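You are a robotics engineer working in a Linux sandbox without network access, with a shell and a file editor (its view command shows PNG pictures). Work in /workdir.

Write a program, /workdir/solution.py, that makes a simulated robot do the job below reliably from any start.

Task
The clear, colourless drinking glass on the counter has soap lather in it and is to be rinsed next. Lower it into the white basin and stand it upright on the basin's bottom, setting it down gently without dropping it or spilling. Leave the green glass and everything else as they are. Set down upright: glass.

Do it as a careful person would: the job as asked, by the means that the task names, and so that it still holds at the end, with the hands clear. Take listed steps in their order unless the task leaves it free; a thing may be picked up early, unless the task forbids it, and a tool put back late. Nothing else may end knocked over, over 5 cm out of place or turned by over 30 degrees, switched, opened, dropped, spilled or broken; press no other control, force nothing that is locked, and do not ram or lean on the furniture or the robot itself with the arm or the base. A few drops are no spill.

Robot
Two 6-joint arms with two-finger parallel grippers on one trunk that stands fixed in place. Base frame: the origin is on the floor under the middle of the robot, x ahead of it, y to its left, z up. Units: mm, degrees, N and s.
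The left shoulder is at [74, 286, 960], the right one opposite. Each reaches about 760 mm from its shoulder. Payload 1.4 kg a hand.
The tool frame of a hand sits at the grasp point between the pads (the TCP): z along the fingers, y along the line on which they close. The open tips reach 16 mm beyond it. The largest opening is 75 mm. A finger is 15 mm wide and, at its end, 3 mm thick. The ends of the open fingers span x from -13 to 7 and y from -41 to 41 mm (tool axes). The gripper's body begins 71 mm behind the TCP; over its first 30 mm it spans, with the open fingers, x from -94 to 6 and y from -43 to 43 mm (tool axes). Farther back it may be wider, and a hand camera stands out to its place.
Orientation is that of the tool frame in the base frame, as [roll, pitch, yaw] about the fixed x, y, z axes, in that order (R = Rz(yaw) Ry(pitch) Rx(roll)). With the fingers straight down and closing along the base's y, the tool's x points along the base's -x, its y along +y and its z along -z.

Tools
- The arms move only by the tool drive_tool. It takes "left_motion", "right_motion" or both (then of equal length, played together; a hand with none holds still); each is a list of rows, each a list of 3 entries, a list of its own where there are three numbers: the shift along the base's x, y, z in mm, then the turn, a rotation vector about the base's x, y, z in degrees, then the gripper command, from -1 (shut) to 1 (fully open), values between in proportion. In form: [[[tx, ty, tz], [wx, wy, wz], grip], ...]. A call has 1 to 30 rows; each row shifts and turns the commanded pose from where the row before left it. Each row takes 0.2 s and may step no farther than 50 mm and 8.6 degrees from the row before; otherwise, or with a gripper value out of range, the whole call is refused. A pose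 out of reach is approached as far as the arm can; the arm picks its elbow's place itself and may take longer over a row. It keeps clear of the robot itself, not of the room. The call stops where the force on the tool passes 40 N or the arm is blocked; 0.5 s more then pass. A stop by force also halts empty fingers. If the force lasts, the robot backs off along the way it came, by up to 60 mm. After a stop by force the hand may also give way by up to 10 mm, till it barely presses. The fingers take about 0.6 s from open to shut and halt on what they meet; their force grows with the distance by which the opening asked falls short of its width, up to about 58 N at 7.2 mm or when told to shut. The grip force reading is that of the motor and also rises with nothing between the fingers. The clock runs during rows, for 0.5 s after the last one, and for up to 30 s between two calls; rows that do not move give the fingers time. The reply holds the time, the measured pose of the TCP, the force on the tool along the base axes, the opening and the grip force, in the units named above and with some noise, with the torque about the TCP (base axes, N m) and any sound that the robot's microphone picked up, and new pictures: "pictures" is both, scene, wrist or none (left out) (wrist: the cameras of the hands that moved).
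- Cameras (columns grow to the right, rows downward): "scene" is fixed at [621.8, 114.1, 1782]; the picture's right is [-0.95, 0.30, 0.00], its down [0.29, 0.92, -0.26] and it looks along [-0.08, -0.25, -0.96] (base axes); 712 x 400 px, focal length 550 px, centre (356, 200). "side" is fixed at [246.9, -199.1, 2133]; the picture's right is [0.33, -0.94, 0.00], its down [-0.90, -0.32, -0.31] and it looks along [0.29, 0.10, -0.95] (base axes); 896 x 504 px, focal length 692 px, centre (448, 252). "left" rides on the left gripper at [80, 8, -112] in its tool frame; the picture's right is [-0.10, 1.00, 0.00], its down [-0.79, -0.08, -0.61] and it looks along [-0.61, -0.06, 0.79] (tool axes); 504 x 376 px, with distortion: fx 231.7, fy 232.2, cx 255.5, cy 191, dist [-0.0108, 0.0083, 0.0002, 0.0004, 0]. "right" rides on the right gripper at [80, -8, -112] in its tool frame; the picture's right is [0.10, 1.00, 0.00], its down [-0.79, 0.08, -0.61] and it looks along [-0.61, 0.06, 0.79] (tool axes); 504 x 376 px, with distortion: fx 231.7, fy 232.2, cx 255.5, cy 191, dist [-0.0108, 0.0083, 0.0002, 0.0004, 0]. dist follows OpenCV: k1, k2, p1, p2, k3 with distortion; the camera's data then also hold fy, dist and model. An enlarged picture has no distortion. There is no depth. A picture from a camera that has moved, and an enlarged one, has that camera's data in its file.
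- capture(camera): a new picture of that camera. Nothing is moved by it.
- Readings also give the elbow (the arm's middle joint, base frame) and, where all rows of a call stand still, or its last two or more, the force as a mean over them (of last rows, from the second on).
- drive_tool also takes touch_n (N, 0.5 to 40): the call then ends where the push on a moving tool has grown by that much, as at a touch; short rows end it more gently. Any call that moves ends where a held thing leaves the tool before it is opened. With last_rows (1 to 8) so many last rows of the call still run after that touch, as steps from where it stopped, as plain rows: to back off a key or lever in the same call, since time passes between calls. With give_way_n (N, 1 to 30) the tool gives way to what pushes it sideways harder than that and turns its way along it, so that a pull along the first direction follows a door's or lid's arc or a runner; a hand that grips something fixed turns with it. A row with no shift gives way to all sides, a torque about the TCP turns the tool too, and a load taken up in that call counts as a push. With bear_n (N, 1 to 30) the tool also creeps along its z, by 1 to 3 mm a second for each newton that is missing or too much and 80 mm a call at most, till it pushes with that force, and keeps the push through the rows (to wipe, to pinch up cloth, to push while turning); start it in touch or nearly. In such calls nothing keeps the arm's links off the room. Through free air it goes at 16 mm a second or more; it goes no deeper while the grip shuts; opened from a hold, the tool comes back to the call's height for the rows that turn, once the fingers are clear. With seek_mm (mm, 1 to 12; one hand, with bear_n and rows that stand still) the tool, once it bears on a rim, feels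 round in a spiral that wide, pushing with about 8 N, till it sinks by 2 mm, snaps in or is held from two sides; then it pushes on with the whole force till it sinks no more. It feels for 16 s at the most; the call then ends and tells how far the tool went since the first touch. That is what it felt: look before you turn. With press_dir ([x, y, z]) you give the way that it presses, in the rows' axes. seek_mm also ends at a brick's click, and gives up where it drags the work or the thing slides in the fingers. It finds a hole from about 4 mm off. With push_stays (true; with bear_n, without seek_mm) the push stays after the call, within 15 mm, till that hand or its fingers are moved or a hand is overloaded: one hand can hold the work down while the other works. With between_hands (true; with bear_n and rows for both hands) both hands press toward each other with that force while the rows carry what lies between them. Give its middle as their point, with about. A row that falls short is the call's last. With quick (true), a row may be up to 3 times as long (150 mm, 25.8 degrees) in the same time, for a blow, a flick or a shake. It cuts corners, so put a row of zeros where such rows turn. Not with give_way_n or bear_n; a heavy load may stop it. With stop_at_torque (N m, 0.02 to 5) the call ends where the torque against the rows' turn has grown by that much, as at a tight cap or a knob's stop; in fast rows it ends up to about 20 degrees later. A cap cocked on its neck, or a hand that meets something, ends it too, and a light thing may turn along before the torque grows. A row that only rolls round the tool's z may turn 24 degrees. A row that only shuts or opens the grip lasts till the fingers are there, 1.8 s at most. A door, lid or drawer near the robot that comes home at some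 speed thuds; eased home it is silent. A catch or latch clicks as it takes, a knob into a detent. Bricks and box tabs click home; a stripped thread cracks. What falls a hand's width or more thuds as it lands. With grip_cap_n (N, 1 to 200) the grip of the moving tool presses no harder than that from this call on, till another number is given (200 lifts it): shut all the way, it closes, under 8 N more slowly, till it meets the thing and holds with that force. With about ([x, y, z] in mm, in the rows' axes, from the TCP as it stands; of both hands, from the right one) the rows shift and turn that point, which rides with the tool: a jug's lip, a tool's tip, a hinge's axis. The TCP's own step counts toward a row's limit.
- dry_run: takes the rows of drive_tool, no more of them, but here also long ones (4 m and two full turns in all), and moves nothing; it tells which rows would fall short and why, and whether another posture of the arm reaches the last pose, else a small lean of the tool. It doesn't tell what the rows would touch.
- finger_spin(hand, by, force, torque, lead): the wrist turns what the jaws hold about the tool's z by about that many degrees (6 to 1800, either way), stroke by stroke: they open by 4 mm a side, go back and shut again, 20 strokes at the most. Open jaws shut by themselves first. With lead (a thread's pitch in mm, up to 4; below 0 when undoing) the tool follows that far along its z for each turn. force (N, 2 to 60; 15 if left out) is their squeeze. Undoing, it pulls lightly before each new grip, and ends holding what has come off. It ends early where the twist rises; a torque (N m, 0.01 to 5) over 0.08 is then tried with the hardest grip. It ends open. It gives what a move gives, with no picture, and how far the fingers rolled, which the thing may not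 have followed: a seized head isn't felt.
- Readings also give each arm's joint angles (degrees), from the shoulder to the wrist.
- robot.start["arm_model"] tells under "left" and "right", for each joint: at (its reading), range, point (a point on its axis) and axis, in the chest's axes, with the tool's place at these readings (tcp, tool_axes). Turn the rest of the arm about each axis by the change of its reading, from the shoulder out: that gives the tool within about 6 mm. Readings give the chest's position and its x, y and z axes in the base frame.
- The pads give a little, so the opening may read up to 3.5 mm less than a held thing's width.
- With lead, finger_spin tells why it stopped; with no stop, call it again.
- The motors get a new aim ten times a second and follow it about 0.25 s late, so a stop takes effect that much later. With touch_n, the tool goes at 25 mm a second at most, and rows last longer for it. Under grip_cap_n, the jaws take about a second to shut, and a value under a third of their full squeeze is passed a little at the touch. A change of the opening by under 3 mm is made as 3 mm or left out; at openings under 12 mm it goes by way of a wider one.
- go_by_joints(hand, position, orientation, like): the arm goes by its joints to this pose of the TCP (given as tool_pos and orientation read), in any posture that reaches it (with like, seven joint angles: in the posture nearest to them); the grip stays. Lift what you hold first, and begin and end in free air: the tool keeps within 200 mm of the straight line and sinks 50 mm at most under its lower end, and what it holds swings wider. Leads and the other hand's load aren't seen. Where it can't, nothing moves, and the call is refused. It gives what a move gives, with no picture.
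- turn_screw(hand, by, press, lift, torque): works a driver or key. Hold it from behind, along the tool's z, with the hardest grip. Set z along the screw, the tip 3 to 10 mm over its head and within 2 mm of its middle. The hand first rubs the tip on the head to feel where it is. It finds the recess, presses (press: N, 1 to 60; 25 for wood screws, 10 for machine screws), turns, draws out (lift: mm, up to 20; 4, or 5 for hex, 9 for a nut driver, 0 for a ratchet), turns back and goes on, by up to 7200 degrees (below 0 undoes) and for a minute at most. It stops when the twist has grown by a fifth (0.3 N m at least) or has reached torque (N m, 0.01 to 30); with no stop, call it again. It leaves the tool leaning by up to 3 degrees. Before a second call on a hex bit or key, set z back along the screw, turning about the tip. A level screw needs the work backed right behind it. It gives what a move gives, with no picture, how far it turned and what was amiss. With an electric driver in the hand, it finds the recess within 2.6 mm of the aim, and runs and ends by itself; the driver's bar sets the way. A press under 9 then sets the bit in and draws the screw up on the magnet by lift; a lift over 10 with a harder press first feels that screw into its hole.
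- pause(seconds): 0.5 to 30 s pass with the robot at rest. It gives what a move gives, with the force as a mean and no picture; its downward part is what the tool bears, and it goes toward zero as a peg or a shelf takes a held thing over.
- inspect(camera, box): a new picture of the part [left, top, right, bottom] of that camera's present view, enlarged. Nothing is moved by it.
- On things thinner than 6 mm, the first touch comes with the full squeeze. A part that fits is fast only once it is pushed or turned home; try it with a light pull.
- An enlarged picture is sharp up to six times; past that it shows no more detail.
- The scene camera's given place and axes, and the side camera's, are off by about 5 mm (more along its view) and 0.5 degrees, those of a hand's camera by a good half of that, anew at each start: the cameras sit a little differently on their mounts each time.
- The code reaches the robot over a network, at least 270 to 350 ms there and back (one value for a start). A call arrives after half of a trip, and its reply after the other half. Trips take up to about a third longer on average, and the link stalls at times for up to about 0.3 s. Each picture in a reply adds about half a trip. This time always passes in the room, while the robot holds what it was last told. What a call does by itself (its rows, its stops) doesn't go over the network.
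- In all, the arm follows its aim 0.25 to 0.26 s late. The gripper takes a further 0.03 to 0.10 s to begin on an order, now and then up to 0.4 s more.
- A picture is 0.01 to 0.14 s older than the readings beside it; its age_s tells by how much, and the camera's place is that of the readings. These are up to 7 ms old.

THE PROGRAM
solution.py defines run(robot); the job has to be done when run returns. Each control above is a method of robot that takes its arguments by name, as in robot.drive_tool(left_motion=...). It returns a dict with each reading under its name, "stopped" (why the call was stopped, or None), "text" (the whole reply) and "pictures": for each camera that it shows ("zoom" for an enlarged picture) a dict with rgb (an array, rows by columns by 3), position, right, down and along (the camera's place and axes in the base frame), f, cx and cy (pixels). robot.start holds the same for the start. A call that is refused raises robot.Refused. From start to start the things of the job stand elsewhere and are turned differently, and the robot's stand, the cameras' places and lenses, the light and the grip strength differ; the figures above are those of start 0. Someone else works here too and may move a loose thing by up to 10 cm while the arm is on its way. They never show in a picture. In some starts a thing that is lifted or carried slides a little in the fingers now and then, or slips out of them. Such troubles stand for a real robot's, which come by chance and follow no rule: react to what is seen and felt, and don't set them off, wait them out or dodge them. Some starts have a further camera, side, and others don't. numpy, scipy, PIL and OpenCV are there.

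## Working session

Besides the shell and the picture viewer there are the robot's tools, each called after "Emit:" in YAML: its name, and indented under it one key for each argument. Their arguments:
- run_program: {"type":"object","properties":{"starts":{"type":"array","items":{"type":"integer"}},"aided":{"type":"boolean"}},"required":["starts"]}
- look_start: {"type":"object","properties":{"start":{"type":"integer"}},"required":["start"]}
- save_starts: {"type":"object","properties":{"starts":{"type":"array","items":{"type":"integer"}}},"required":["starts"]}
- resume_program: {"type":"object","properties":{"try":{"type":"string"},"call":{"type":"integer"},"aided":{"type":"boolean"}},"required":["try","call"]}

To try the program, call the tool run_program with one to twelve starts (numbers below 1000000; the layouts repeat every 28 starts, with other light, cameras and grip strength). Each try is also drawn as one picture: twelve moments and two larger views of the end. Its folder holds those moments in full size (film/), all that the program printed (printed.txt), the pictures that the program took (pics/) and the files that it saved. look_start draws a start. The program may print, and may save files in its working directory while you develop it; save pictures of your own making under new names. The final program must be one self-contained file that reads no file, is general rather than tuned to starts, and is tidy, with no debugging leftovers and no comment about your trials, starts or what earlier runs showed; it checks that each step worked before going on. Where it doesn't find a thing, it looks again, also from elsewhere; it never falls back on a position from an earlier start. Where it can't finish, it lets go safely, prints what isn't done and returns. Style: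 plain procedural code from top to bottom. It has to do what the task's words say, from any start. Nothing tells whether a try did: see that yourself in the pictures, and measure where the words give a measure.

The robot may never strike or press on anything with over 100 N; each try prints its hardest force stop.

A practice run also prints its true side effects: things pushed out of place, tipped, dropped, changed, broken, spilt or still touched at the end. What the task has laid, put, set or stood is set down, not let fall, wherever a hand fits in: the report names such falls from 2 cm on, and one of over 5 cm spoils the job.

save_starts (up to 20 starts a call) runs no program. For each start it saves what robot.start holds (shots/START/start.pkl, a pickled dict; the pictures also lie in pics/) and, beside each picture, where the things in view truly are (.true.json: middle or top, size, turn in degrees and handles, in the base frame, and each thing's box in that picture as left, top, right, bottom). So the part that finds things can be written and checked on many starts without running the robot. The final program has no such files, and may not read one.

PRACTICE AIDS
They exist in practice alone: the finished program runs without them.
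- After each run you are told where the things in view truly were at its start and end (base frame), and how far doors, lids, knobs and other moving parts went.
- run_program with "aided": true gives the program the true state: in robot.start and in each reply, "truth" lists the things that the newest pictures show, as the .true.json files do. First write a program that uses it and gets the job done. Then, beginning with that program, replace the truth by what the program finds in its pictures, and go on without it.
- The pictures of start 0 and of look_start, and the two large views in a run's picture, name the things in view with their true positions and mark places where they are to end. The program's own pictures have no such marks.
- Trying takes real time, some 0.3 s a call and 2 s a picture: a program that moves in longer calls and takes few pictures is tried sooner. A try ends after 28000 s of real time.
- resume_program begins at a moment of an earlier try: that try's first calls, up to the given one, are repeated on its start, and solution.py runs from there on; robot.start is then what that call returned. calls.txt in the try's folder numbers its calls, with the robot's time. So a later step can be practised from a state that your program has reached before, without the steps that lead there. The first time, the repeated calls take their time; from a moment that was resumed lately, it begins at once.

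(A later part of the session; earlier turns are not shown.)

View /workdir/runs/024_start8191/film.png

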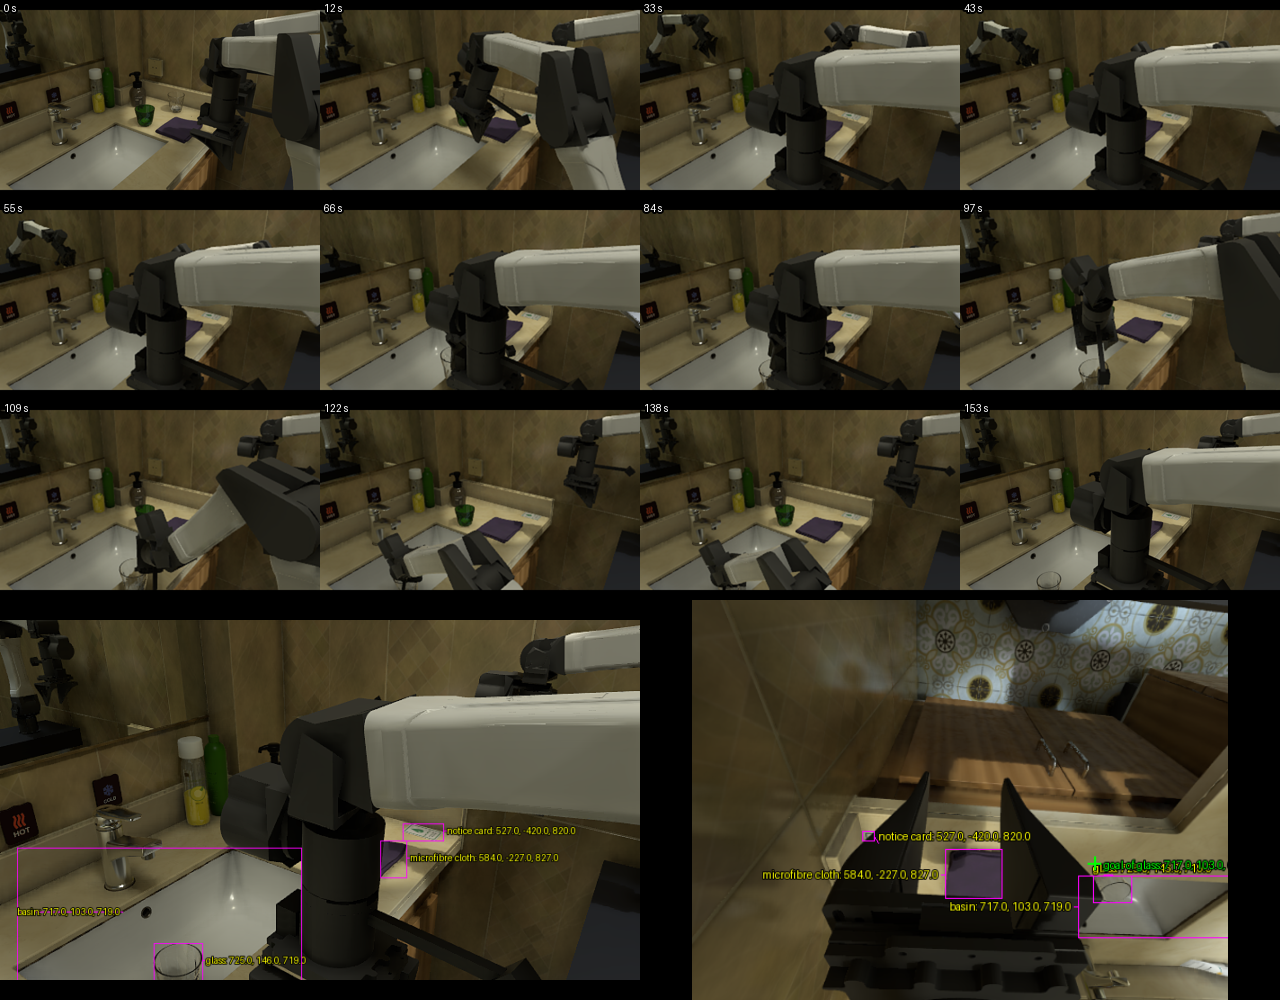

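View /workdir/runs/024_start314159/film.png

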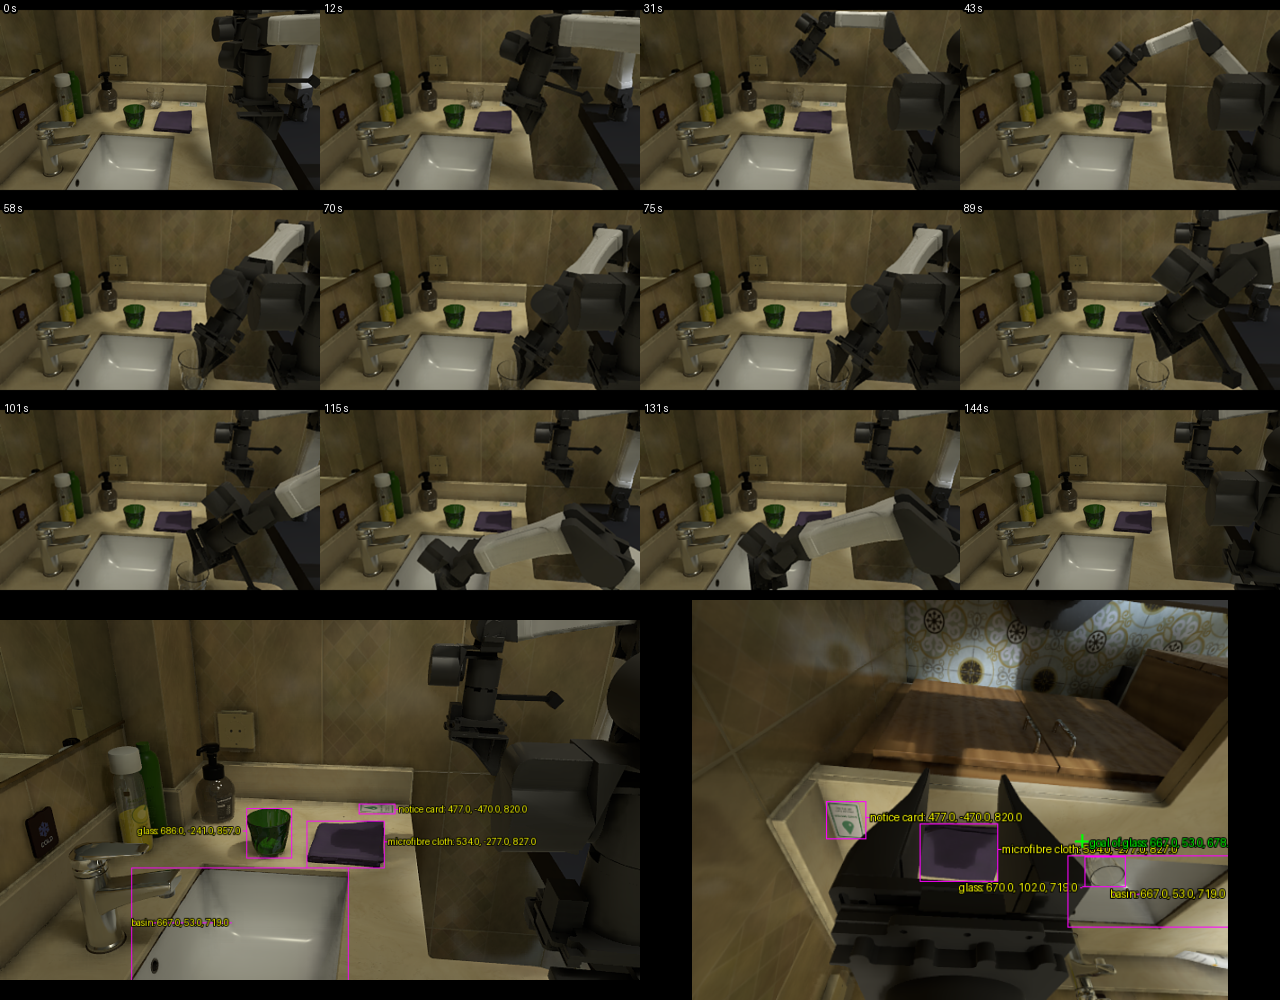

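```bash
cd /workdir && sed -n 1,520p solution.py
```

```text
"""Stand the clear drinking glass upright on the bottom of the white basin.

The glass is wider than the grippers open, so a hand pinches its wall at the rim.
Only the left hand has room at the basin's bottom. A glass beyond its reach is first
brought over by the right hand and stood on the counter in front of the basin.

Lengths are in mm and angles in degrees. The glass is known by the middle of its rim,
the basin by the x, y and yaw of its opening.
"""
from types import SimpleNamespace

import cv2
import numpy as np
from scipy import ndimage, optimize
from scipy.spatial.transform import Rotation

UP = np.array([0.0, 0.0, 1.0])

# Measures of the washstand and the glasses. The basin's own x points away from the robot.
COUNTER_Z = 820.0
BASIN_HALF = np.array([139.0, 233.0])
BASIN_DEPTH = 140.0
SEAM_DEPTHS = ((12.0, 13.0), (8.0, 18.0))  # where the white begins under the near, far, right and left edge
FRONT_LANE = -205.0  # the middle of the strip of counter in front of the basin
RIM_RADIUS, RIM_HEIGHT = 38.7, 83.0
GREEN_RADIUS, GREEN_HEIGHT = 41.5, 74.0
UPRIGHT_TILT = 13.0
SURE_COVER = 0.58  # the share of a rim that has to show as a line for it to count without a colour

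# The arms and the pinch.
JOINTS = [0, 1, 3, 4, 5, 6]
LEAST_BEND = 26.0  # a straighter elbow makes the arm unsteady
FRICTION_LAG = np.array([0.25, 0.9, 0.7, 0.4, 0.5, 0.3])
FIRST_DOUBT, LEAST_DOUBT = 13.0, 7.5  # how far a hand may be tipped from its reading, at first and once corrected
CAMERA_BODY, CAMERA_RADIUS = np.array([86.0, 0.0, -120.0]), 20.0
PINCH_RADIUS, PINCH_DEPTH, WALL_TAPER = 35.5, 9.0, 5.0
ENTRY_OPENING = 44.0
FIRM_OPENING = 3.3  # the opening grows with the depth of the pinch, as the wall is curved
HOVER = 44.0
CARRY_LIFT = 40.0


class Unfinished(Exception):
    """The job cannot be carried on."""


class Setback(Exception):
    """A step went wrong, but a new look and a new try may mend it."""


# ---------------------------------------------------------------- geometry

def turn(vector):
    return Rotation.from_rotvec(vector, degrees=True).as_matrix()


def turn_between(first, second):
    return Rotation.from_matrix(second @ first.T).as_rotvec(degrees=True)


def level_direction(heading):
    return turn(heading * UP)[:, 0]


def tool_axes(heading, slope, bank=0.0):
    """Fingers tipped from straight down by slope towards heading, and sideways by bank."""
    return turn(heading * UP) @ turn([bank, 0, 0]) @ turn([0, -slope, 0]) @ np.diag([-1.0, 1.0, -1.0])


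def from_basin(basin, x, y, z):
    return np.array([basin[0], basin[1], z]) + turn(basin[2] * UP) @ [x, y, 0.0]


def to_basin(basin, point):
    return (turn(-basin[2] * UP) @ (point - [basin[0], basin[1], 0.0]))[:2]


def circle(centre, axis, radius, count):
    first = np.cross([0.0, 1.0, 0.0], axis)
    first /= np.linalg.norm(first)
    angles = np.linspace(0, 2 * np.pi, count, endpoint=False)[:, None]
    return np.asarray(centre)[..., None, :] + radius * (np.cos(angles) * first + np.sin(angles) * np.cross(axis, first))


def raised(pose, height):
    return pose[0] + height * UP, pose[1]


def over_basin(basin, point):
    return bool(np.all(np.abs(to_basin(basin, point)) < BASIN_HALF))


def tilt(axis):
    return np.degrees(np.arccos(np.clip(axis[2], -1, 1)))


def elevation(eye, point):
    return np.degrees(np.arctan2(eye[2] - point[2], level_distance(eye, point)))


def level_distance(first, second):
    return np.linalg.norm((np.asarray(first) - second)[..., :2], axis=-1)


# ---------------------------------------------------------------- pictures

def project(pic, points):
    """Pixel coordinates of points in the base frame; far outside for points behind the camera."""
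    offset = np.asarray(points, float) - pic["position"]
    depth = offset @ pic["along"]
    x = offset @ pic["right"] / np.maximum(depth, 1.0)
    y = offset @ pic["down"] / np.maximum(depth, 1.0)
    if pic.get("dist") is not None:
        k1, k2, p1, p2, k3 = pic["dist"]
        r2 = np.minimum(x * x + y * y, 4.0)
        gain = 1 + k1 * r2 + k2 * r2 ** 2 + k3 * r2 ** 3
        x, y = (x * gain + 2 * p1 * x * y + p2 * (r2 + 2 * x * x),
                y * gain + 2 * p2 * x * y + p1 * (r2 + 2 * y * y))
    pixels = np.stack([pic["cx"] + pic["f"] * x, pic["cy"] + pic.get("fy", pic["f"]) * y], -1) - 0.5
    return np.where(depth[..., None] > 1.0, pixels, -1e4)


def pixels_per_mm(pic, point):
    return pic["f"] / max((np.asarray(point) - pic["position"]) @ pic["along"], 50.0)


def sample(image, pixels):
    """Interpolated values of a one-channel image, NaN outside it."""
    return ndimage.map_coordinates(image, [pixels[..., 1], pixels[..., 0]], order=1, cval=np.nan)


def log_colour(pic, blur):
    return np.log(cv2.GaussianBlur(pic["rgb"].astype(np.float32), (0, 0), blur) + 8.0)


def turned(pic, tcp, error):
    """The picture as taken by a hand that is turned by error about its TCP."""
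    axes = {key: error @ pic[key] for key in ("right", "down", "along")}
    return {**pic, **axes, "position": tcp + error @ (pic["position"] - tcp)}


def placed(rig, camera, pic):
    """A hand's picture, placed by how the hand is known to be turned beyond its reading. Others stay as they are."""
    if camera not in rig.arms:
        return pic
    tcp, axes = read_pose(rig, camera)
    return turned(pic, tcp, axes @ rig.arms[camera].bias @ axes.T)


def take_picture(rig, camera):
    return placed(rig, camera, rig.robot.capture(camera=camera)["pictures"][camera])


def enlarge(rig, camera, pic, point, reach):
    """An enlarged picture of what lies within reach of a point, or None if that is out of view."""
    middle, half = project(pic, point), reach * pixels_per_mm(pic, point)
    size = pic["rgb"].shape[1::-1]
    low, high = np.maximum(middle - half, 0), np.minimum(middle + half, size)
    if np.any(high - low < half):
        return None
    box = [int(v) for v in (*low, *high)]
    return placed(rig, camera, rig.robot.inspect(camera=camera, box=box)["pictures"]["zoom"])


# ---------------------------------------------------------------- seeing a rim

def outline(pic, centre, axis, radius, count):
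    """Pixels along a circle in space, with the unit normals of its image."""
    pixels = project(pic, circle(centre, axis, radius, count))
    tangent = np.roll(pixels, -1, -2) - np.roll(pixels, 1, -2)
    tangent /= np.linalg.norm(tangent, axis=-1, keepdims=True) + 1e-9
    return pixels, tangent[..., ::-1] * [1, -1]


def line_depth(middle, one, other):
    """How much darker the middle is than both of its sides."""
    return np.maximum(np.minimum(2 * np.minimum(one, other), (one + other) / 2 + middle) - 2 * middle, 0)


def shifted(image, dx, dy):
    shift = np.float32([[1, 0, dx], [0, 1, dy]])
    return cv2.warpAffine(image, shift, image.shape[::-1], borderMode=cv2.BORDER_REPLICATE)


def line_maps(pic, scale, slack):
    """For 12 directions, whether a dark line as thin as a rim passes within slack mm of each pixel (0 to 1)."""
    grey = log_colour(pic, max(0.5, 0.45 * scale)).mean(-1)
    gap = max(1.6, 2.2 * scale)
    near = cv2.getStructuringElement(cv2.MORPH_ELLIPSE, (2 * max(1, round(slack * scale)) + 1,) * 2)
    maps = []
    for angle in np.arange(12) * np.pi / 12:
        dx, dy = gap * np.cos(angle), gap * np.sin(angle)
        line = (grey + shifted(grey, -0.6 * dy, 0.6 * dx) + shifted(grey, 0.6 * dy, -0.6 * dx)) / 3
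        maps.append(cv2.dilate(np.tanh(line_depth(line, shifted(line, dx, dy), shifted(line, -dx, -dy)) / 0.12), near))
    return np.stack(maps)


def ring_support(maps, pixels, normals):
    """The mean line strength along outlines."""
    which = np.rint(np.arctan2(normals[..., 1], normals[..., 0]) * 12 / np.pi).astype(int) % 12
    col, row = np.rint(pixels[..., 0]).astype(int), np.rint(pixels[..., 1]).astype(int)
    inside = (col >= 0) & (col < maps.shape[2]) & (row >= 0) & (row < maps.shape[1])
    return (maps[which, row * inside, col * inside] * inside).mean(-1)


def ring_seeds(pic, middle, reach, axis, radius, rises, count):
    """The likeliest places for a ring within reach of middle, count of them for each rise above it."""
    maps = line_maps(pic, pixels_per_mm(pic, middle), 1.5)
    steps = np.arange(-reach, reach + 0.1, 2.5)
    seeds = []
    for rise in rises:
        grid = middle + np.stack(np.meshgrid(steps, steps, [rise], indexing="ij"), -1)[:, :, 0]
        score = np.array([ring_support(maps, *outline(pic, line, axis, radius, 40)) for line in grid])
        score -= 0.7 * ndimage.uniform_filter(score, 12)
        peaks = np.argwhere(score == ndimage.maximum_filter(score, 7))
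        seeds += [grid[i, j] for i, j in peaks[np.argsort(-score[tuple(peaks.T)])[:count]]]
    return seeds


def fit_ring(pic, centre, axis, radius, height_sd, tilt_sd):
    """Fit a ring to the dark line near its outline; height_sd and tilt_sd say how freely it may rise and tip.

    Gives its centre, its axis and its cover, the share of it that lies on the line."""
    scale = pixels_per_mm(pic, centre)
    grey = log_colour(pic, max(0.5, 0.35 * scale)).mean(-1)
    unit = max(0.8, 0.6 * scale)
    gap = round(2 * max(1.6, 2.2 * scale) / unit)

    def ring(x):
        return centre + x[:3], turn([x[3], x[4], 0.0]) @ axis

    def misses(x):
        return ((project(pic, circle(*ring(x), radius, 120)) - found) * normals).sum(1) / unit

    x = np.zeros(5)
    for width in (7, 4, 3, 2, 2):
        pixels, normals = outline(pic, *ring(x), radius, 120)
        steps = np.arange(-2 * width - gap, 2 * width + gap + 1) * unit / 2
        profile = sample(grey, pixels[:, None] + steps[:, None] * normals[:, None])
        profile = (profile + np.roll(profile, 1, 0) + np.roll(profile, -1, 0)) / 3
        depth = np.nan_to_num(line_depth(profile[:, gap:-gap], profile[:, :-2 * gap], profile[:, 2 * gap:]))
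        steps = steps[gap:-gap]
        best = np.argmax(depth * (1 - 0.5 * (steps / steps[-1]) ** 2), 1)
        weight = np.tanh(depth[np.arange(len(best)), best] / 0.08)
        found = pixels + steps[best, None] * normals
        x = optimize.least_squares(lambda x: np.r_[weight * misses(x), x[2] / height_sd, x[3:] / tilt_sd],
                                   x, loss="cauchy", f_scale=max(0.7, width / 4), max_nfev=15).x
    cover = float(np.mean(weight * (np.abs(misses(x)) < 1.2)))
    return SimpleNamespace(centre=ring(x)[0], axis=ring(x)[1], cover=cover)


def green_share(pic, centre):
    """The share of green pixels within a rim."""
    red, green, blue = np.moveaxis(log_colour(pic, 1.0), -1, 0)
    pixels = project(pic, np.concatenate([circle(centre, UP, radius, 36) for radius in (20, 27, 33)]))
    return float(np.mean(sample(green - np.maximum(red, blue), pixels) > 0.18))


def find_rings(pic, middle, reach, axis, radius, free):
    """The rings of that radius within reach of middle, the best first. Height and tilt vary only if free."""
    rises, height_sd, tilt_sd = (range(-30, 31, 10), 10.0, 5.0) if free else ((0,), 2.0, 0.3)
    most_rise, most_tilt = (40, 24) if free else (25, 4)
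    seeds = ring_seeds(pic, middle, reach, axis, radius, rises, 3)
    rings = [fit_ring(pic, seed, axis, radius, height_sd, tilt_sd)
             for seed in seeds if elevation(pic["position"], seed) > 14]
    rings.sort(key=lambda ring: -ring.cover)
    return [ring for ring in rings
            if ring.cover > 0.45 and abs(ring.centre[2] - middle[2]) < most_rise and tilt(ring.axis) < most_tilt]


def clear_rim(pic, middle, reach, free, axes=(UP,)):
    """The rim of the clear glass within reach of middle, sought about each of these axes in turn, or None."""
    rings = (ring for axis in axes for ring in find_rings(pic, middle, reach, axis, RIM_RADIUS, free))
    return next((ring for ring in rings if ring.cover > SURE_COVER and green_share(pic, ring.centre) < 0.25), None)


def green_rim(pic, middle, reach):
    """The rim of the green glass within reach of middle, or None. From above only its width tells it apart."""
    rings = find_rings(pic, np.r_[middle[:2], COUNTER_Z + GREEN_HEIGHT], reach, UP, GREEN_RADIUS, False)
    from_above = elevation(pic["position"], middle) > 55
    return next((ring for ring in rings
                 if (from_above and ring.cover > SURE_COVER) or green_share(pic, ring.centre) > 0.25), None)


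# ---------------------------------------------------------------- seeing the basin

def whiteness(pic, close_up=False):
    """High on white and grey, low on the beige counter and on purple, NaN where it is too dark to tell.

    In a close-up the whitest of the bright pixels belong to the basin, so they tell the camera's colour cast."""
    colour = log_colour(pic, 0.8)
    red, green, blue = np.moveaxis(colour, -1, 0)
    white, light = blue - (red + green) / 2 - 4 * np.maximum((red + blue) / 2 - green - 0.08, 0), colour.mean(-1)
    if close_up:
        white -= np.percentile(white[light >= np.percentile(light, 70)], 90) + 0.1
    return np.where(light > np.log(30), np.clip(white, -0.36, 0.0), np.nan)


def basin_border(pic, basins):
    """Points along the border of the white as this camera sees it, and their inward directions."""
    spots, inward, depths = [], [], []
    for k in (0, 1):
        for sign, depth in zip((-1.0, 1.0), SEAM_DEPTHS[k]):
            for place in np.arange(15 - BASIN_HALF[1 - k], BASIN_HALF[1 - k] - 10, 12.0):
                spots.append(np.roll([sign * BASIN_HALF[k], place], k))
                inward.append(np.roll([-sign, 0.0], k))
                depths.append(depth)
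    frame = np.swapaxes(turn(basins[..., 2:] * UP)[..., :2], -1, -2)
    inward = np.array(inward) @ frame
    points = np.array(spots) @ frame + (basins * [1, 1, 0] + COUNTER_Z * UP)[..., None, :]
    points[..., 2] -= depths * (((pic["position"] - points) * inward).sum(-1) > 0)
    return points, inward


def basin_contrast(pic, white, basins, margin):
    """The share of each basin's border that is white inside and beige outside."""
    points, inward = basin_border(pic, basins)
    outside, inside, deep = (sample(white, project(pic, points + k * inward)) for k in (-margin, margin, 60.0))
    inside = np.where(deep + 0.05 < inside, deep + 0.05, inside)
    return np.nan_to_num(np.tanh((inside - outside) / 0.12)).mean(-1)


def fit_basin(pic, white, xs, ys):
    """The best basin among those with their middle at xs and ys, refined, and the contrast along its border."""
    basins = np.stack(np.meshgrid(xs, ys, [-8.0, 0.0, 8.0]), -1).reshape(-1, 3)
    basin = basins[np.argmax(basin_contrast(pic, white, basins, 14.0))]
    for step, margin in ((4.0, 8.0), (2.0, 4.0), (1.0, 2.5)):
        basins = basin + np.stack(np.meshgrid(*[np.arange(-4, 5) * step] * 3), -1).reshape(-1, 3) * [1, 1, 0.3]
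        basin = basins[np.argmax(basin_contrast(pic, white, basins, margin))]
    return basin, float(basin_contrast(pic, white, basin, 6.0))


def mask_hand(white, pic, tcp, axes):
    """Blank out the shut fingers and the gripper's body in the picture of that hand."""
    fingers = [[x, y * w, z] for y in (-1, 1) for x, w, z in ((7, 5, 20), (-13, 5, 20), (7, 32, -55), (-94, 32, -55))]
    body = [[x, y, z] for y in (-50, 50) for x in (10, -94) for z in (-55, -130)]
    mask = np.zeros(white.shape, np.uint8)
    for part in (fingers, body):
        cv2.fillConvexPoly(mask, cv2.convexHull(project(pic, tcp + np.array(part) @ axes.T).astype(np.int32)), 1)
    return np.where(cv2.dilate(mask, np.ones((15, 15), np.uint8)) > 0, np.nan, white)


def fit_border(pic, white, tcp, basin, error):
    """Refine the basin's place and the hand's turn about its TCP. Gives both, and the share of the border seen."""
    def border(x, inset):
        points, inward = basin_border(pic, basin + [x[0], x[1], 0.0])
        return project(pic, tcp + (points + inset * inward + x[2] * UP - tcp) @ turn(x[3:]))

    def misses(x):
        return ((border(x, 0.0) - found) * normals).sum(1)

    x = np.r_[0.0, 0.0, 0.0, turn_between(np.eye(3), error)]
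    for width in (24, 16, 12, 6, 4):
        pixels = border(x, 0.0)
        normals = border(x, 5.0) - pixels
        normals /= np.linalg.norm(normals, axis=1, keepdims=True) + 1e-9
        steps = np.arange(-width - 3, width + 3.1, 0.5)
        profile = sample(white, pixels[:, None] + steps[:, None] * normals[:, None])
        rise = np.nan_to_num(profile[:, 12:] - profile[:, :-12] + profile[:, 8:-4] - profile[:, 4:-8])
        best = np.argmax(rise, 1)
        weight = np.clip(rise[np.arange(len(best)), best] / 0.15 - 0.5, 0, 1)
        found = pixels + steps[6:-6][best, None] * normals
        x = optimize.least_squares(lambda x: np.r_[weight * misses(x), x[2] / 4.0, x[3:] / 5.0],
                                   x, loss="cauchy", f_scale=width / 4).x
    return basin + [x[0], x[1], 0.0], turn(x[3:]), float(np.mean(weight * (np.abs(misses(x)) < 2)))


def fit_basin_from_hand(pic, tcp, axes, guess):
    """The basin as this hand's readings place it, how the hand is turned beyond them, and the share of border seen."""
    white = mask_hand(whiteness(pic, close_up=True), pic, tcp, axes)
    near = np.arange(-72, 73, 12.0)
    fits = []
    for tip in turn([[x, y, 0.0] for x in (-4, 0, 4) for y in (-4, 0, 4)]):
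        basin, _ = fit_basin(turned(pic, tcp, tip), white, guess[0] + near, guess[1] + near)
        swing = turn((guess[2] - basin[2]) * UP)
        basin = np.r_[(tcp + swing @ (basin * [1, 1, 0] - tcp))[:2], guess[2]]
        fits.append(fit_border(pic, white, tcp, basin, swing @ tip))
    return max(fits, key=lambda fit: fit[2])


# ---------------------------------------------------------------- arms

def read_pose(rig, hand):
    """The TCP as it is read, and the tool's axes as far as they are known to differ from their reading."""
    axes = Rotation.from_euler("xyz", rig.now[hand + "_orientation"], degrees=True).as_matrix()
    return np.array(rig.now[hand + "_tool_pos"], float), axes @ rig.arms[hand].bias


def correct_hand(rig, hand, error):
    """Take into account from now on that the hand was seen to be turned by error about its TCP."""
    arm, axes = rig.arms[hand], read_pose(rig, hand)[1]
    change = axes.T @ error @ axes
    arm.bias, arm.aim = arm.bias @ change, (arm.aim[0], arm.aim[1] @ change)
    arm.doubt = max(LEAST_DOUBT, tilt(error @ UP) + 2)


def other(hand):
    return "left" if hand == "right" else "right"


def read_joints(rig, hand):
    return np.array(rig.now[hand + "_joint angles"], float)[JOINTS]


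def make_rig(robot):
    """All that is kept from call to call: the last readings, what was found, and each arm's model and command."""
    start = robot.start
    fixed = [name for name in ("scene", "side") if name in start["pictures"]]
    rig = SimpleNamespace(robot=robot, now=start, arms={}, basin=None, green=None, hold=None, regrips=0,
                          cameras=sorted(fixed, key=lambda name: start["pictures"][name]["along"][2]))
    chest, origin = np.array(start["chest axes"], float).T, np.array(start["chest position"], float)
    for hand in ("left", "right"):
        model = start["arm_model"][hand]
        axes = np.array(model["axis"], float)[JOINTS] @ chest.T
        rig.arms[hand] = SimpleNamespace(
            at=np.array(model["at"], float)[JOINTS], limits=np.array(model["range"], float)[JOINTS],
            points=np.array(model["point"], float)[JOINTS] @ chest.T + origin,
            axes=axes / np.linalg.norm(axes, axis=1, keepdims=True),
            tcp=chest @ model["tcp"] + origin,
            tool=Rotation.from_matrix(chest @ np.array(model["tool_axes"], float).T).as_matrix(),
            opening=start[hand + "_grip_width"], bias=np.eye(3), doubt=FIRST_DOUBT,
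            sense=np.zeros(6), sag=np.zeros(6))
        rig.arms[hand].aim = rig.arms[hand].home = read_pose(rig, hand)
    return rig


def forward(arm, joints):
    """The TCP and the tool's axes at these joint angles, and how they change with each joint."""
    rotation, shift, points, axes = np.eye(3), np.zeros(3), [], []
    for point, axis, step in zip(arm.points, arm.axes, turn(arm.axes * (joints - arm.at)[:, None])):
        points.append(rotation @ point + shift)
        axes.append(rotation @ axis)
        shift, rotation = shift + rotation @ (point - step @ point), rotation @ step
    tcp = rotation @ arm.tcp + shift
    jacobian = np.vstack([np.radians(np.cross(axes, tcp - points).T), 5 * np.transpose(axes)])
    return tcp, rotation @ arm.tool @ arm.bias, jacobian


def inverse(arm, pose, joints, slack=0.5):
    """The joint angles for a pose, searched from the given ones, or None if they miss it by more than slack."""
    low, high = (arm.limits + [3.0, -3.0]).T
    low[2] = LEAST_BEND
    for _ in range(20):
        tcp, axes, jacobian = forward(arm, joints)
        miss = np.r_[pose[0] - tcp, 5 * turn_between(axes, pose[1])]
        if np.linalg.norm(miss) < 0.1:
            break
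        step = np.linalg.lstsq(jacobian, miss, rcond=1e-3)[0]
        free = ((joints > low) | (step > 0)) & ((joints < high) | (step < 0))
        step = np.linalg.lstsq(jacobian * free, miss, rcond=1e-3)[0]
        joints = np.clip(joints + step * min(1.0, 20 / (np.abs(step).max() + 1e-9)), low, high)
    return joints if np.linalg.norm(miss) < slack else None


def in_reach(arm, pose, bend):
    """Whether the arm gets to the pose with its elbow still bent by that much."""
    joints = inverse(arm, pose, arm.at)
    return joints is not None and joints[2] >= bend


def azimuth(arm, point):
    return np.degrees(np.arctan2(*(point - arm.points[0])[1::-1]))


def drive(rig, hand, aims, openings=None):
    """Command one pose per row, and an opening with each. False if the robot stopped on the way."""
    arm = rig.arms[hand]
    openings = openings or [arm.opening] * len(aims)
    for first in range(0, len(aims), 30):
        rows = []
        for aim, opening in zip(aims[first:first + 30], openings[first:]):
            shift, twist = aim[0] - arm.aim[0], turn_between(arm.aim[1], aim[1])
            shift, twist = shift * 49 / max(49, np.linalg.norm(shift)), twist * 8.4 / max(8.4, np.linalg.norm(twist))
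            rows.append([shift.tolist(), twist.tolist(), float(np.clip(opening / 37.5 - 1, -1, 1))])
            arm.aim, arm.opening = (arm.aim[0] + shift, turn(twist) @ arm.aim[1]), opening
        rig.now = rig.robot.drive_tool(**{hand + "_motion": rows}, pictures="none")
        if rig.now["stopped"]:
            arm.aim, arm.sense = read_pose(rig, hand), np.zeros(6)
            return False
        if "out of reach" in rig.now["text"]:
            arm.aim = forward(arm, read_joints(rig, hand) + FRICTION_LAG * arm.sense + arm.sag)[:2]
    return True


def move(rig, hand, poses, speed):
    """Go through poses on straight lines. The command leads each joint by what friction and sag take from it."""
    arm = rig.arms[hand]
    last, joints, aims = read_pose(rig, hand), read_joints(rig, hand), []
    for pose in poses:
        shift, twist = pose[0] - last[0], turn_between(last[1], pose[1])
        count = int(np.ceil(max(np.linalg.norm(shift) / (0.2 * speed), np.linalg.norm(twist) / 4.0, 1.0)))
        for share in np.arange(1, count + 1) / count:
            wanted = inverse(arm, (last[0] + share * shift, turn(share * twist) @ last[1]), joints, 12.0)
            if wanted is not None:
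                arm.sense = np.clip(arm.sense + (wanted - joints) / 0.2, -1, 1)
                joints = wanted
                aims.append(forward(arm, joints + FRICTION_LAG * arm.sense + arm.sag)[:2])
        last = pose
    if wanted is None:
        raise Unfinished(f"the {hand} hand cannot reach {np.round(last[0])}")
    if not drive(rig, hand, aims + aims[-1:]):
        return False
    arm.sag = np.clip(arm.sag + 0.5 * np.clip(joints - read_joints(rig, hand), -1.5, 1.5), -3, 3)
    return True


def settle(rig, hand, pose, speed, tolerance):
    """Go to a pose and correct until the hand reads within the tolerance. False if it does not get there."""
    for _ in range(5):
        if not move(rig, hand, [pose], speed):
            return False
        miss = np.linalg.norm(read_pose(rig, hand)[0] - pose[0])
        if miss < tolerance:
            break
    return miss < tolerance + 3


def set_opening(rig, hand, opening, step=8.0):
    arm = rig.arms[hand]
    count = int(np.ceil(abs(opening - arm.opening) / step))
```

```bash
cd /workdir && sed -n 521,1010p solution.py
```

```text
    openings = list(np.linspace(arm.opening, opening, count + 1)[1:]) + [opening] * 3
    drive(rig, hand, [arm.aim] * len(openings), openings)


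def check_free(rig, hand):
    if rig.now["stopped"]:
        raise Setback(f"the {hand} hand was stopped on its way: {rig.now['stopped']}")


def entry_height(pose):
    """How far above a pose the hand has to be for its camera to pass over the counter."""
    return COUNTER_Z + CAMERA_RADIUS + 25 - (pose[0] + pose[1] @ CAMERA_BODY)[2]


def travel(rig, hand, pose):
    """Take an empty hand to a pose by a way that lies well above the glasses. Out of the basin it rises straight up."""
    def above(low):
        rise = COUNTER_Z + RIM_HEIGHT + 75 - low[0][2]
        return [(low[0] + rise * (UP - 0.6 * low[1][:, 2] * [1, 1, 0]), low[1])] if rise > 0 else []

    start = read_pose(rig, hand)
    if entry_height(start) > 5:
        start = raised(start, entry_height(start))
        settle(rig, hand, start, 60, 10.0)
        check_free(rig, hand)
    move(rig, hand, above(start) + above(pose) + [pose], 160)
    check_free(rig, hand)


def step_aside(rig, hand):
    """Take a hand back in front of its own shoulder, where it leaves room to the other and to the cameras."""
    place = rig.arms[hand].points[0] * [1, 1, 0] + [210.0, 0.0, COUNTER_Z + 180]
    if np.linalg.norm(read_pose(rig, hand)[0] - place) > 30:
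        travel(rig, hand, (place, tool_axes(0, 0)))


def look_pose(arm, rim, heading, slope):
    """A pose from which the hand's camera looks down on the rim from some way off, or None."""
    for back in range(40, 300, 15):
        pose = rim - back * level_direction(heading) + 95 * UP, tool_axes(heading, min(slope, 42))
        if in_reach(arm, pose, 38):
            return pose
    return None


# ---------------------------------------------------------------- finding things

def first_pictures(rig):
    """The first pictures of the fixed cameras, the steepest view first."""
    return [(name, rig.robot.start["pictures"][name]) for name in rig.cameras]


def new_pictures(rig, aside):
    """New pictures of the fixed cameras, with the hands aside or else back where they began."""
    for hand in rig.arms:
        step_aside(rig, hand)
    if not aside:
        for hand, arm in rig.arms.items():
            travel(rig, hand, arm.home)
    return [(name, take_picture(rig, name)) for name in rig.cameras]


def locate_basin(pictures):
    """The basin from the fixed cameras, or None."""
    fits = []
    for _, pic in pictures:
        basin, contrast = fit_basin(pic, whiteness(pic), np.arange(400, 901, 12.0), np.arange(-400, 501, 12.0))
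        if contrast > 0.28:
            fits.append((contrast * pic["along"][2] ** 2, basin))
    return max(fits, key=lambda fit: fit[0])[1] if fits else None


def measure_basin(rig, guess):
    """The basin near guess as the left hand, which is to work in it, sees it from above, or None."""
    set_opening(rig, "left", 0.0, 25.0)
    for back in range(60, 300, 15):
        pose = from_basin(guess, -BASIN_HALF[0] - back, 0, COUNTER_Z + 180), tool_axes(guess[2], 20)
        if in_reach(rig.arms["left"], pose, 55):
            travel(rig, "left", pose)
            basin, error, share = fit_basin_from_hand(take_picture(rig, "left"), *read_pose(rig, "left"), guess)
            if share < 0.45:
                return None
            correct_hand(rig, "left", error)
            return basin
    return None


def find_basin(rig, guess):
    """The basin as the mean of the fixed cameras' guess and the left hand's view. With no guess, the hand searches."""
    for again in (False, True):
        if again:
            guess = locate_basin(new_pictures(rig, aside=True))
        basin = None if guess is None else measure_basin(rig, guess)
        if basin is not None:
            return (guess + basin) / 2
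    if guess is not None:
        return guess
    for y in (0.0, 130.0, 260.0):
        basin = measure_basin(rig, np.array([680.0, y, 0.0]))
        if basin is not None:
            return basin
    raise Unfinished("the basin was not found")


def locate_glasses(rig, pictures):
    """The rim of the clear glass on the counter from the fixed cameras, or None. Also notes that of the green one."""
    middle = np.array([rig.basin[0] - 60, -100.0, COUNTER_Z + RIM_HEIGHT])
    clear = green = None
    for camera, pic in pictures:
        for seed in ring_seeds(pic, middle, 450, UP, RIM_RADIUS, (0,), 5):
            on_counter = -290 < to_basin(rig.basin, seed)[0] < 215 and not over_basin(rig.basin, seed)
            zoom = enlarge(rig, camera, pic, seed, 85) if on_counter and not (clear and green) else None
            if zoom is not None:
                clear = clear or clear_rim(zoom, seed, 15, free=False)
                green = green or green_rim(zoom, seed, 35)
    if green is not None:
        rig.green = green.centre
    return None if clear is None else clear.centre


def follow_green(rig):
    """Note where the green glass stands now, in case it has been moved."""
    for camera, pic in first_pictures(rig):
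        zoom = None if rig.green is None else enlarge(rig, camera, pic, rig.green, 160)
        green = None if zoom is None else green_rim(zoom, rig.green, 110)
        if green is not None:
            rig.green = green.centre
            return


def see_glass(rig, hand, rim, reach):
    """The rim of the clear glass near rim in a new picture of this hand, or None, and the turn by which it leans.

    Unless the glass plainly leans on something, the tilt of its rim tells how the hand is turned beyond its reading."""
    leaning = turn([[15, 0, 0], [-15, 0, 0], [0, 15, 0], [0, -15, 0]]) @ UP
    ring = clear_rim(take_picture(rig, hand), rim, reach, free=True, axes=(UP, *leaning))
    if ring is None:
        return None, np.eye(3)
    tcp, error = read_pose(rig, hand)[0], turn(np.degrees(np.cross(ring.axis, UP)))
    if tilt(ring.axis) > rig.arms[hand].doubt:
        return ring.centre, error.T
    correct_hand(rig, hand, error)
    return tcp + error @ (ring.centre - tcp), np.eye(3)


def green_beside(rig, hand, rim, seen):
    """Where the green glass stands for a hand that has seen rim at seen, or None. If unknown, the hand looks for it."""
    if rig.green is None:
        green = green_rim(take_picture(rig, hand), seen, 200)
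        rig.green = None if green is None else green.centre + rim - seen
    return None if rig.green is None else rig.green + seen - rim


def search_by_hand(rig):
    """Look over the counter round the basin with the hands' cameras. Gives the rim of the clear glass, or None."""
    for hand, x, y in (("right", 10, -460), ("right", 10, -310), ("right", -150, -460), ("right", -150, -310),
                       ("right", FRONT_LANE, -130), ("left", FRONT_LANE, 50), ("left", -100, 320)):
        spot = from_basin(rig.basin, x, y, COUNTER_Z + RIM_HEIGHT)
        pose = look_pose(rig.arms[hand], spot + 20 * UP, azimuth(rig.arms[hand], spot), 35)
        if pose is not None:
            step_aside(rig, other(hand))
            travel(rig, hand, pose)
            seen, _ = see_glass(rig, hand, spot, 110)
            if seen is not None:
                return seen
    return None


def stands_in_basin(rig):
    """Whether the left hand's camera shows the glass standing upright in the basin, from one of two places."""
    for y, heading in ((55, -20), (0, 0)):
        middle = from_basin(rig.basin, 0, y, COUNTER_Z - BASIN_DEPTH + RIM_HEIGHT)
        above = from_basin(rig.basin, -40, y, COUNTER_Z + RIM_HEIGHT)
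        pose = look_pose(rig.arms["left"], above, rig.basin[2] + heading, 20)
        if pose is not None:
            travel(rig, "left", pose)
            zoom = enlarge(rig, "left", take_picture(rig, "left"), middle, 140)
            ring = None if zoom is None else clear_rim(zoom, middle, 90, free=True)
            if ring is not None and tilt(ring.axis) < UPRIGHT_TILT:
                return True
    return False


# ---------------------------------------------------------------- planning

def pinch_pose(rim, pinch):
    """The pose of a hand that pinches the wall on its left (side 1) or right (side -1).

    The flatter the fingers lie, the farther back they cross the rim, so the farther ahead they are set."""
    ahead = (2.0 + 0.3 * max(pinch.slope - 45, 0)) * level_direction(pinch.heading)
    offset = pinch.side * PINCH_RADIUS * level_direction(pinch.heading + 90) + ahead - PINCH_DEPTH * UP
    return rim + pinch.lean @ offset, pinch.lean @ tool_axes(pinch.heading, pinch.slope, -pinch.side * WALL_TAPER)


def plan_basin(rig):
    """A place beside the drain, and the steepest pinch there that leaves room to the left hand's camera and elbow."""
    for least_room, bend, most_slope in ((26, 48, 57), (20, 44, 60), (16, 40, 63), (10, 32, 66)):
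        for slope in range(42, most_slope + 1, 3):
            for x, y in ((10, 60), (18, 52)):
                rim = from_basin(rig.basin, x, y, COUNTER_Z - BASIN_DEPTH + RIM_HEIGHT)
                for heading in range(-72, -44, 2):
                    pinch = SimpleNamespace(heading=heading + rig.basin[2], slope=slope, side=-1, lean=np.eye(3))
                    pose = pinch_pose(rim, pinch)
                    camera = to_basin(rig.basin, pose[0] + pose[1] @ CAMERA_BODY)
                    room = np.min(BASIN_HALF - [0, 17] - np.abs(camera)) - CAMERA_RADIUS
                    if room > least_room and in_reach(rig.arms["left"], raised(pose, entry_height(pose)), bend):
                        return rim, pinch
    raise Unfinished("the left hand cannot reach the basin's bottom")


def room_beside_green(pose, side, green):
    """How far the outer finger, the camera and the gripper's body stay from the green glass."""
    if green is None:
        return np.inf
    parts = [[0, side * 26, 16], [7, side * 34, -20], [7, side * 50, -55], CAMERA_BODY + [CAMERA_RADIUS, 0, 0]]
    points = pose[0] + np.array(parts) @ pose[1].T
    return np.min(np.hypot(np.maximum(level_distance(points, green) - GREEN_RADIUS - 2, 0),
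                           np.maximum(points[:, 2] - green[2], 0)))


def plan_pinch(rig, hand, rim, green, lean=np.eye(3)):
    """The handiest pinch that is in easy reach and clear of the green glass, or None.

    The left hand has to take the glass as it will hold it in the basin."""
    arm = rig.arms[hand]
    if hand == "left":
        final = plan_basin(rig)[1]
        heading, slopes, sides = final.heading + 15, [final.slope], [final.side]
    else:
        heading, slopes, sides = azimuth(arm, rim), range(42, 67, 3), (1, -1)
    options = [(abs(swing) + 2 * k + 40 * j, swing, slope, side)
               for swing in range(-45, 46, 15) for k, slope in enumerate(slopes) for j, side in enumerate(sides)]
    for room, bend in ((18, 38), (8, 30)):
        for _, swing, slope, side in sorted(options):
            pinch = SimpleNamespace(heading=heading + swing, slope=slope, side=side, lean=lean)
            pose = pinch_pose(rim, pinch)
            if room_beside_green(pose, pinch.side, green) > room and in_reach(arm, raised(pose, HOVER), bend):
                return pinch
    return None


def plan_route(rig, start, goal):
    """Corners of a way over the counter, round the green glass and the basin's corner, and the lift it needs."""
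    x0, y0 = to_basin(rig.basin, start)
    corner = from_basin(rig.basin, FRONT_LANE, max(y0, -BASIN_HALF[1] - 10), start[2])
    for x in np.arange(max(x0, FRONT_LANE), FRONT_LANE - 1, -20.0):
        route = [from_basin(rig.basin, x, y0, start[2]), corner, goal]
        line = np.concatenate([np.linspace(a, b, 30) for a, b in zip([start] + route, route)])
        if rig.green is None or level_distance(line, rig.green).min() > min(115, level_distance(start, rig.green) - 1):
            return route, CARRY_LIFT
    return [corner, goal], GREEN_HEIGHT + 25


# ---------------------------------------------------------------- handling the glass

def read_opening(rig, hand):
    return rig.now[hand + "_grip_width"]


def has_glass(rig, hand):
    return 1.0 < read_opening(rig, hand) < 18


def close_in(rig, hand, rim):
    """Bring the open hand over the glass, guided by its camera. Gives the rim as seen by it, and the pinch."""
    set_opening(rig, hand, ENTRY_OPENING, 25.0)
    hovered = False
    for _ in range(4):
        pinch = plan_pinch(rig, hand, rim, rig.green)
        look = None if pinch is None else look_pose(rig.arms[hand], rim, pinch.heading, pinch.slope - 5)
        if look is None:
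            break
        travel(rig, hand, look)
        follow_green(rig)
        seen, lean = see_glass(rig, hand, rim, 60)
        if seen is None:
            raise Setback("the glass is not where it was")
        if level_distance(seen, rim) > 30:
            rim = seen
            continue
        pinch = plan_pinch(rig, hand, seen, green_beside(rig, hand, rim, seen), lean)
        if pinch is None:
            break
        hover = raised(pinch_pose(seen, pinch), HOVER)
        settle(rig, hand, hover, 80, 6.0)
        check_free(rig, hand)
        if elevation(hover[0] + hover[1] @ CAMERA_BODY, seen) < 19:
            return seen, pinch
        near = clear_rim(take_picture(rig, hand), seen, 25, free=True, axes=(lean @ UP,))
        if near is not None and (hovered or np.linalg.norm(near.centre - seen) < 15):
            return (seen + near.centre) / 2, pinch
        if hovered:
            return seen, pinch
        hovered = True
    raise Setback(f"the {hand} hand cannot take hold of the glass where it stands")


def take_glass(rig, hand, rim):
    """Pinch the wall of the glass, and once more a little deeper if the pinch is shallow."""
    step_aside(rig, other(hand))
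    rim, pinch = close_in(rig, hand, rim)
    settle(rig, hand, raised(pinch_pose(rim, pinch), 28), 40, 6.0)
    check_free(rig, hand)
    for deeper in (0.0, 6.0):
        pose = pinch_pose(rim - deeper * UP, pinch)
        if not settle(rig, hand, pose, 30, 3.5):
            break
        set_opening(rig, hand, 0.0)
        if not has_glass(rig, hand):
            break
        if deeper or read_opening(rig, hand) > FIRM_OPENING:
            rig.hold = SimpleNamespace(hand=hand, pinch=pinch, rim=rim - deeper * UP, sag=rig.arms[hand].sag,
                                       trail=[(read_pose(rig, hand)[0], pose[1])], opening=read_opening(rig, hand))
            return rig.hold
        set_opening(rig, hand, ENTRY_OPENING)
    let_go(rig, hand)
    raise Setback("the fingers missed the wall of the glass")


def held_pose(hold, rim, heading):
    """The pose that holds the glass upright with its rim at the given place."""
    spin = turn((heading - hold.pinch.heading) * UP) @ hold.pinch.lean.T
    tcp, axes = hold.trail[0]
    return rim + spin @ (tcp - hold.rim), spin @ axes


def check_hold(rig):
    if not has_glass(rig, rig.hold.hand):
        rig.hold = None
        raise Setback("the glass slipped out of the fingers")
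    check_free(rig, rig.hold.hand)


def check_firm(rig):
    """Ask for a new grip, twice at the most, if the glass has slid towards the fingertips."""
    if read_opening(rig, rig.hold.hand) < min(FIRM_OPENING, rig.hold.opening - 1) and rig.regrips < 2:
        rig.regrips += 1
        raise Setback("the glass has slid down in the fingers")


def carry(rig, pose, speed, tolerance=None):
    """Take the held glass to a pose, as closely as the tolerance asks, and check that it is still held."""
    if tolerance is None:
        move(rig, rig.hold.hand, [pose], speed)
    else:
        settle(rig, rig.hold.hand, pose, speed, tolerance)
    check_hold(rig)
    rig.hold.trail.append(pose)


def lower_to_rest(rig, pose):
    """Lower the glass in small steps until the hand follows no more. Gives how far above pose that is, or None.

    The joints' friction can halt the hand for a few steps too, so a halt that comes early has to last longer."""
    hand = rig.hold.hand
    arm = rig.arms[hand]
    places = [read_pose(rig, hand)[0] - pose[0]]
    while len(places) < 30 and places[-1][2] > -30:
        step = 0.6 * (places[0] - places[-1]) * [1, 1, 0] - 5 * UP
        drive(rig, hand, [(arm.aim[0] + share * step, arm.aim[1]) for share in (0.5, 1, 1)])
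        check_hold(rig)
        places.append(read_pose(rig, hand)[0] - pose[0])
        steps = int(np.clip(3 + places[-1][2] / 5, 3, 6))
        if len(places) > steps and places[-1 - steps][2] - places[-1][2] < steps:
            return places[-1][2]
    return None


def let_go(rig, hand):
    """Take the push off the hand, open it gently and draw it up out of the glass."""
    arm = rig.arms[hand]
    pose = read_pose(rig, hand)
    arm.sense = np.zeros(6)
    drive(rig, hand, [forward(arm, read_joints(rig, hand) + arm.sag)[:2]] * 2)
    set_opening(rig, hand, ENTRY_OPENING, 5.0)
    rig.hold = None
    move(rig, hand, [raised(pose, HOVER + 10)], 40)


def set_down(rig, pose):
    """Stand the held glass on what lies under it at about the given pose, and let go once it rests."""
    hold = rig.hold
    carry(rig, raised(pose, 46), 70, 6.0)
    carry(rig, raised(pose, 22), 35)
    height = lower_to_rest(rig, pose)
    if height is None or height > 25:
        raise Setback("the glass did not come to rest where it should")
    rig.arms[hold.hand].sag = hold.sag
    let_go(rig, hold.hand)


def put_back(rig):
    """Take a glass that is still held back the way it came, and stand it where it was taken."""
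    trail = rig.hold.trail
    while len(trail) > 1:
        move(rig, rig.hold.hand, [trail.pop()], 70)
        check_hold(rig)
    set_down(rig, trail[0])


def carry_to_front(rig, place, heading):
    """Lift the glass and take it low over the counter to a place in front of the basin."""
    hold = rig.hold
    route, lift = plan_route(rig, hold.rim, place)
    carry(rig, held_pose(hold, hold.rim + lift * UP, hold.pinch.heading), 50, 8.0)
    check_firm(rig)
    for before, point in zip([hold.rim] + route, route):
        if level_distance(before, point) > 30:
            carry(rig, held_pose(hold, point + lift * UP, heading(point)), 100)


def relay(rig, rim):
    """Stand the glass with the right hand in front of the basin, as far left as is easy. Gives where it was left."""
    arm = rig.arms["right"]
    hold = take_glass(rig, "right", rim)
    for y in range(75, -76, -15):
        place = from_basin(rig.basin, FRONT_LANE, y, hold.rim[2])
        pose = held_pose(hold, place, azimuth(arm, place))
        if in_reach(arm, raised(pose, HOVER), 45):
            break
    carry_to_front(rig, place, lambda point: azimuth(arm, point))
    set_down(rig, pose)
    return np.r_[place[:2], COUNTER_Z + RIM_HEIGHT]


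def put_in_basin(rig, rim):
    """Stand the glass with the left hand on the basin's bottom."""
    hold = take_glass(rig, "left", rim)
    goal, final = plan_basin(rig)
    y = to_basin(rig.basin, goal)[1]
    pose = held_pose(hold, np.r_[goal[:2], hold.rim[2] - BASIN_DEPTH], final.heading)
    carry_to_front(rig, from_basin(rig.basin, FRONT_LANE, y, hold.rim[2]), lambda point: hold.pinch.heading)
    check_firm(rig)
    carry(rig, held_pose(hold, from_basin(rig.basin, 70 - BASIN_HALF[0], y, hold.rim[2] + 25), final.heading), 100)
    carry(rig, raised(pose, entry_height(pinch_pose(goal, final))), 100, 10.0)
    set_down(rig, pose)


# ---------------------------------------------------------------- the job

def attempt(rig, rim):
    """Take the glass at rim to the basin, after a new look for it if rim is None. True if it is then seen there."""
    if rig.hold is not None:
        put_back(rig)
    for aside in (True, False):
        if rim is None:
            rim = locate_glasses(rig, new_pictures(rig, aside))
    if rim is None and stands_in_basin(rig):
        return True
    if rim is None:
        rim = search_by_hand(rig)
    if rim is None:
        raise Unfinished("it is not seen standing on the counter or in the basin")
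    if plan_pinch(rig, "left", rim, rig.green) is None:
        rim = relay(rig, rim)
    put_in_basin(rig, rim)
    return stands_in_basin(rig)


def do_job(rig):
    rig.basin = locate_basin(first_pictures(rig))
    rim = None if rig.basin is None else locate_glasses(rig, first_pictures(rig))
    rig.basin = find_basin(rig, rig.basin)
    for _ in range(8):
        try:
            if attempt(rig, rim):
                return
        except Setback as setback:
            print(f"Trying again: {setback}.")
        rim = None
    raise Unfinished("too many attempts went wrong")


def run(robot):
    rig = make_rig(robot)
    try:
        do_job(rig)
        print("The clear glass stands upright in the basin.")
    except (Unfinished, Setback, robot.Refused) as trouble:
        print(f"Not done: the clear glass is not known to stand in the basin, because {trouble}.")
    try:
        if rig.hold is not None:
            put_back(rig)
        for hand in rig.arms:
            step_aside(rig, hand)
    except (Unfinished, Setback, robot.Refused) as trouble:
        print(f"Not done: the hands are not clear, because {trouble}.")
```

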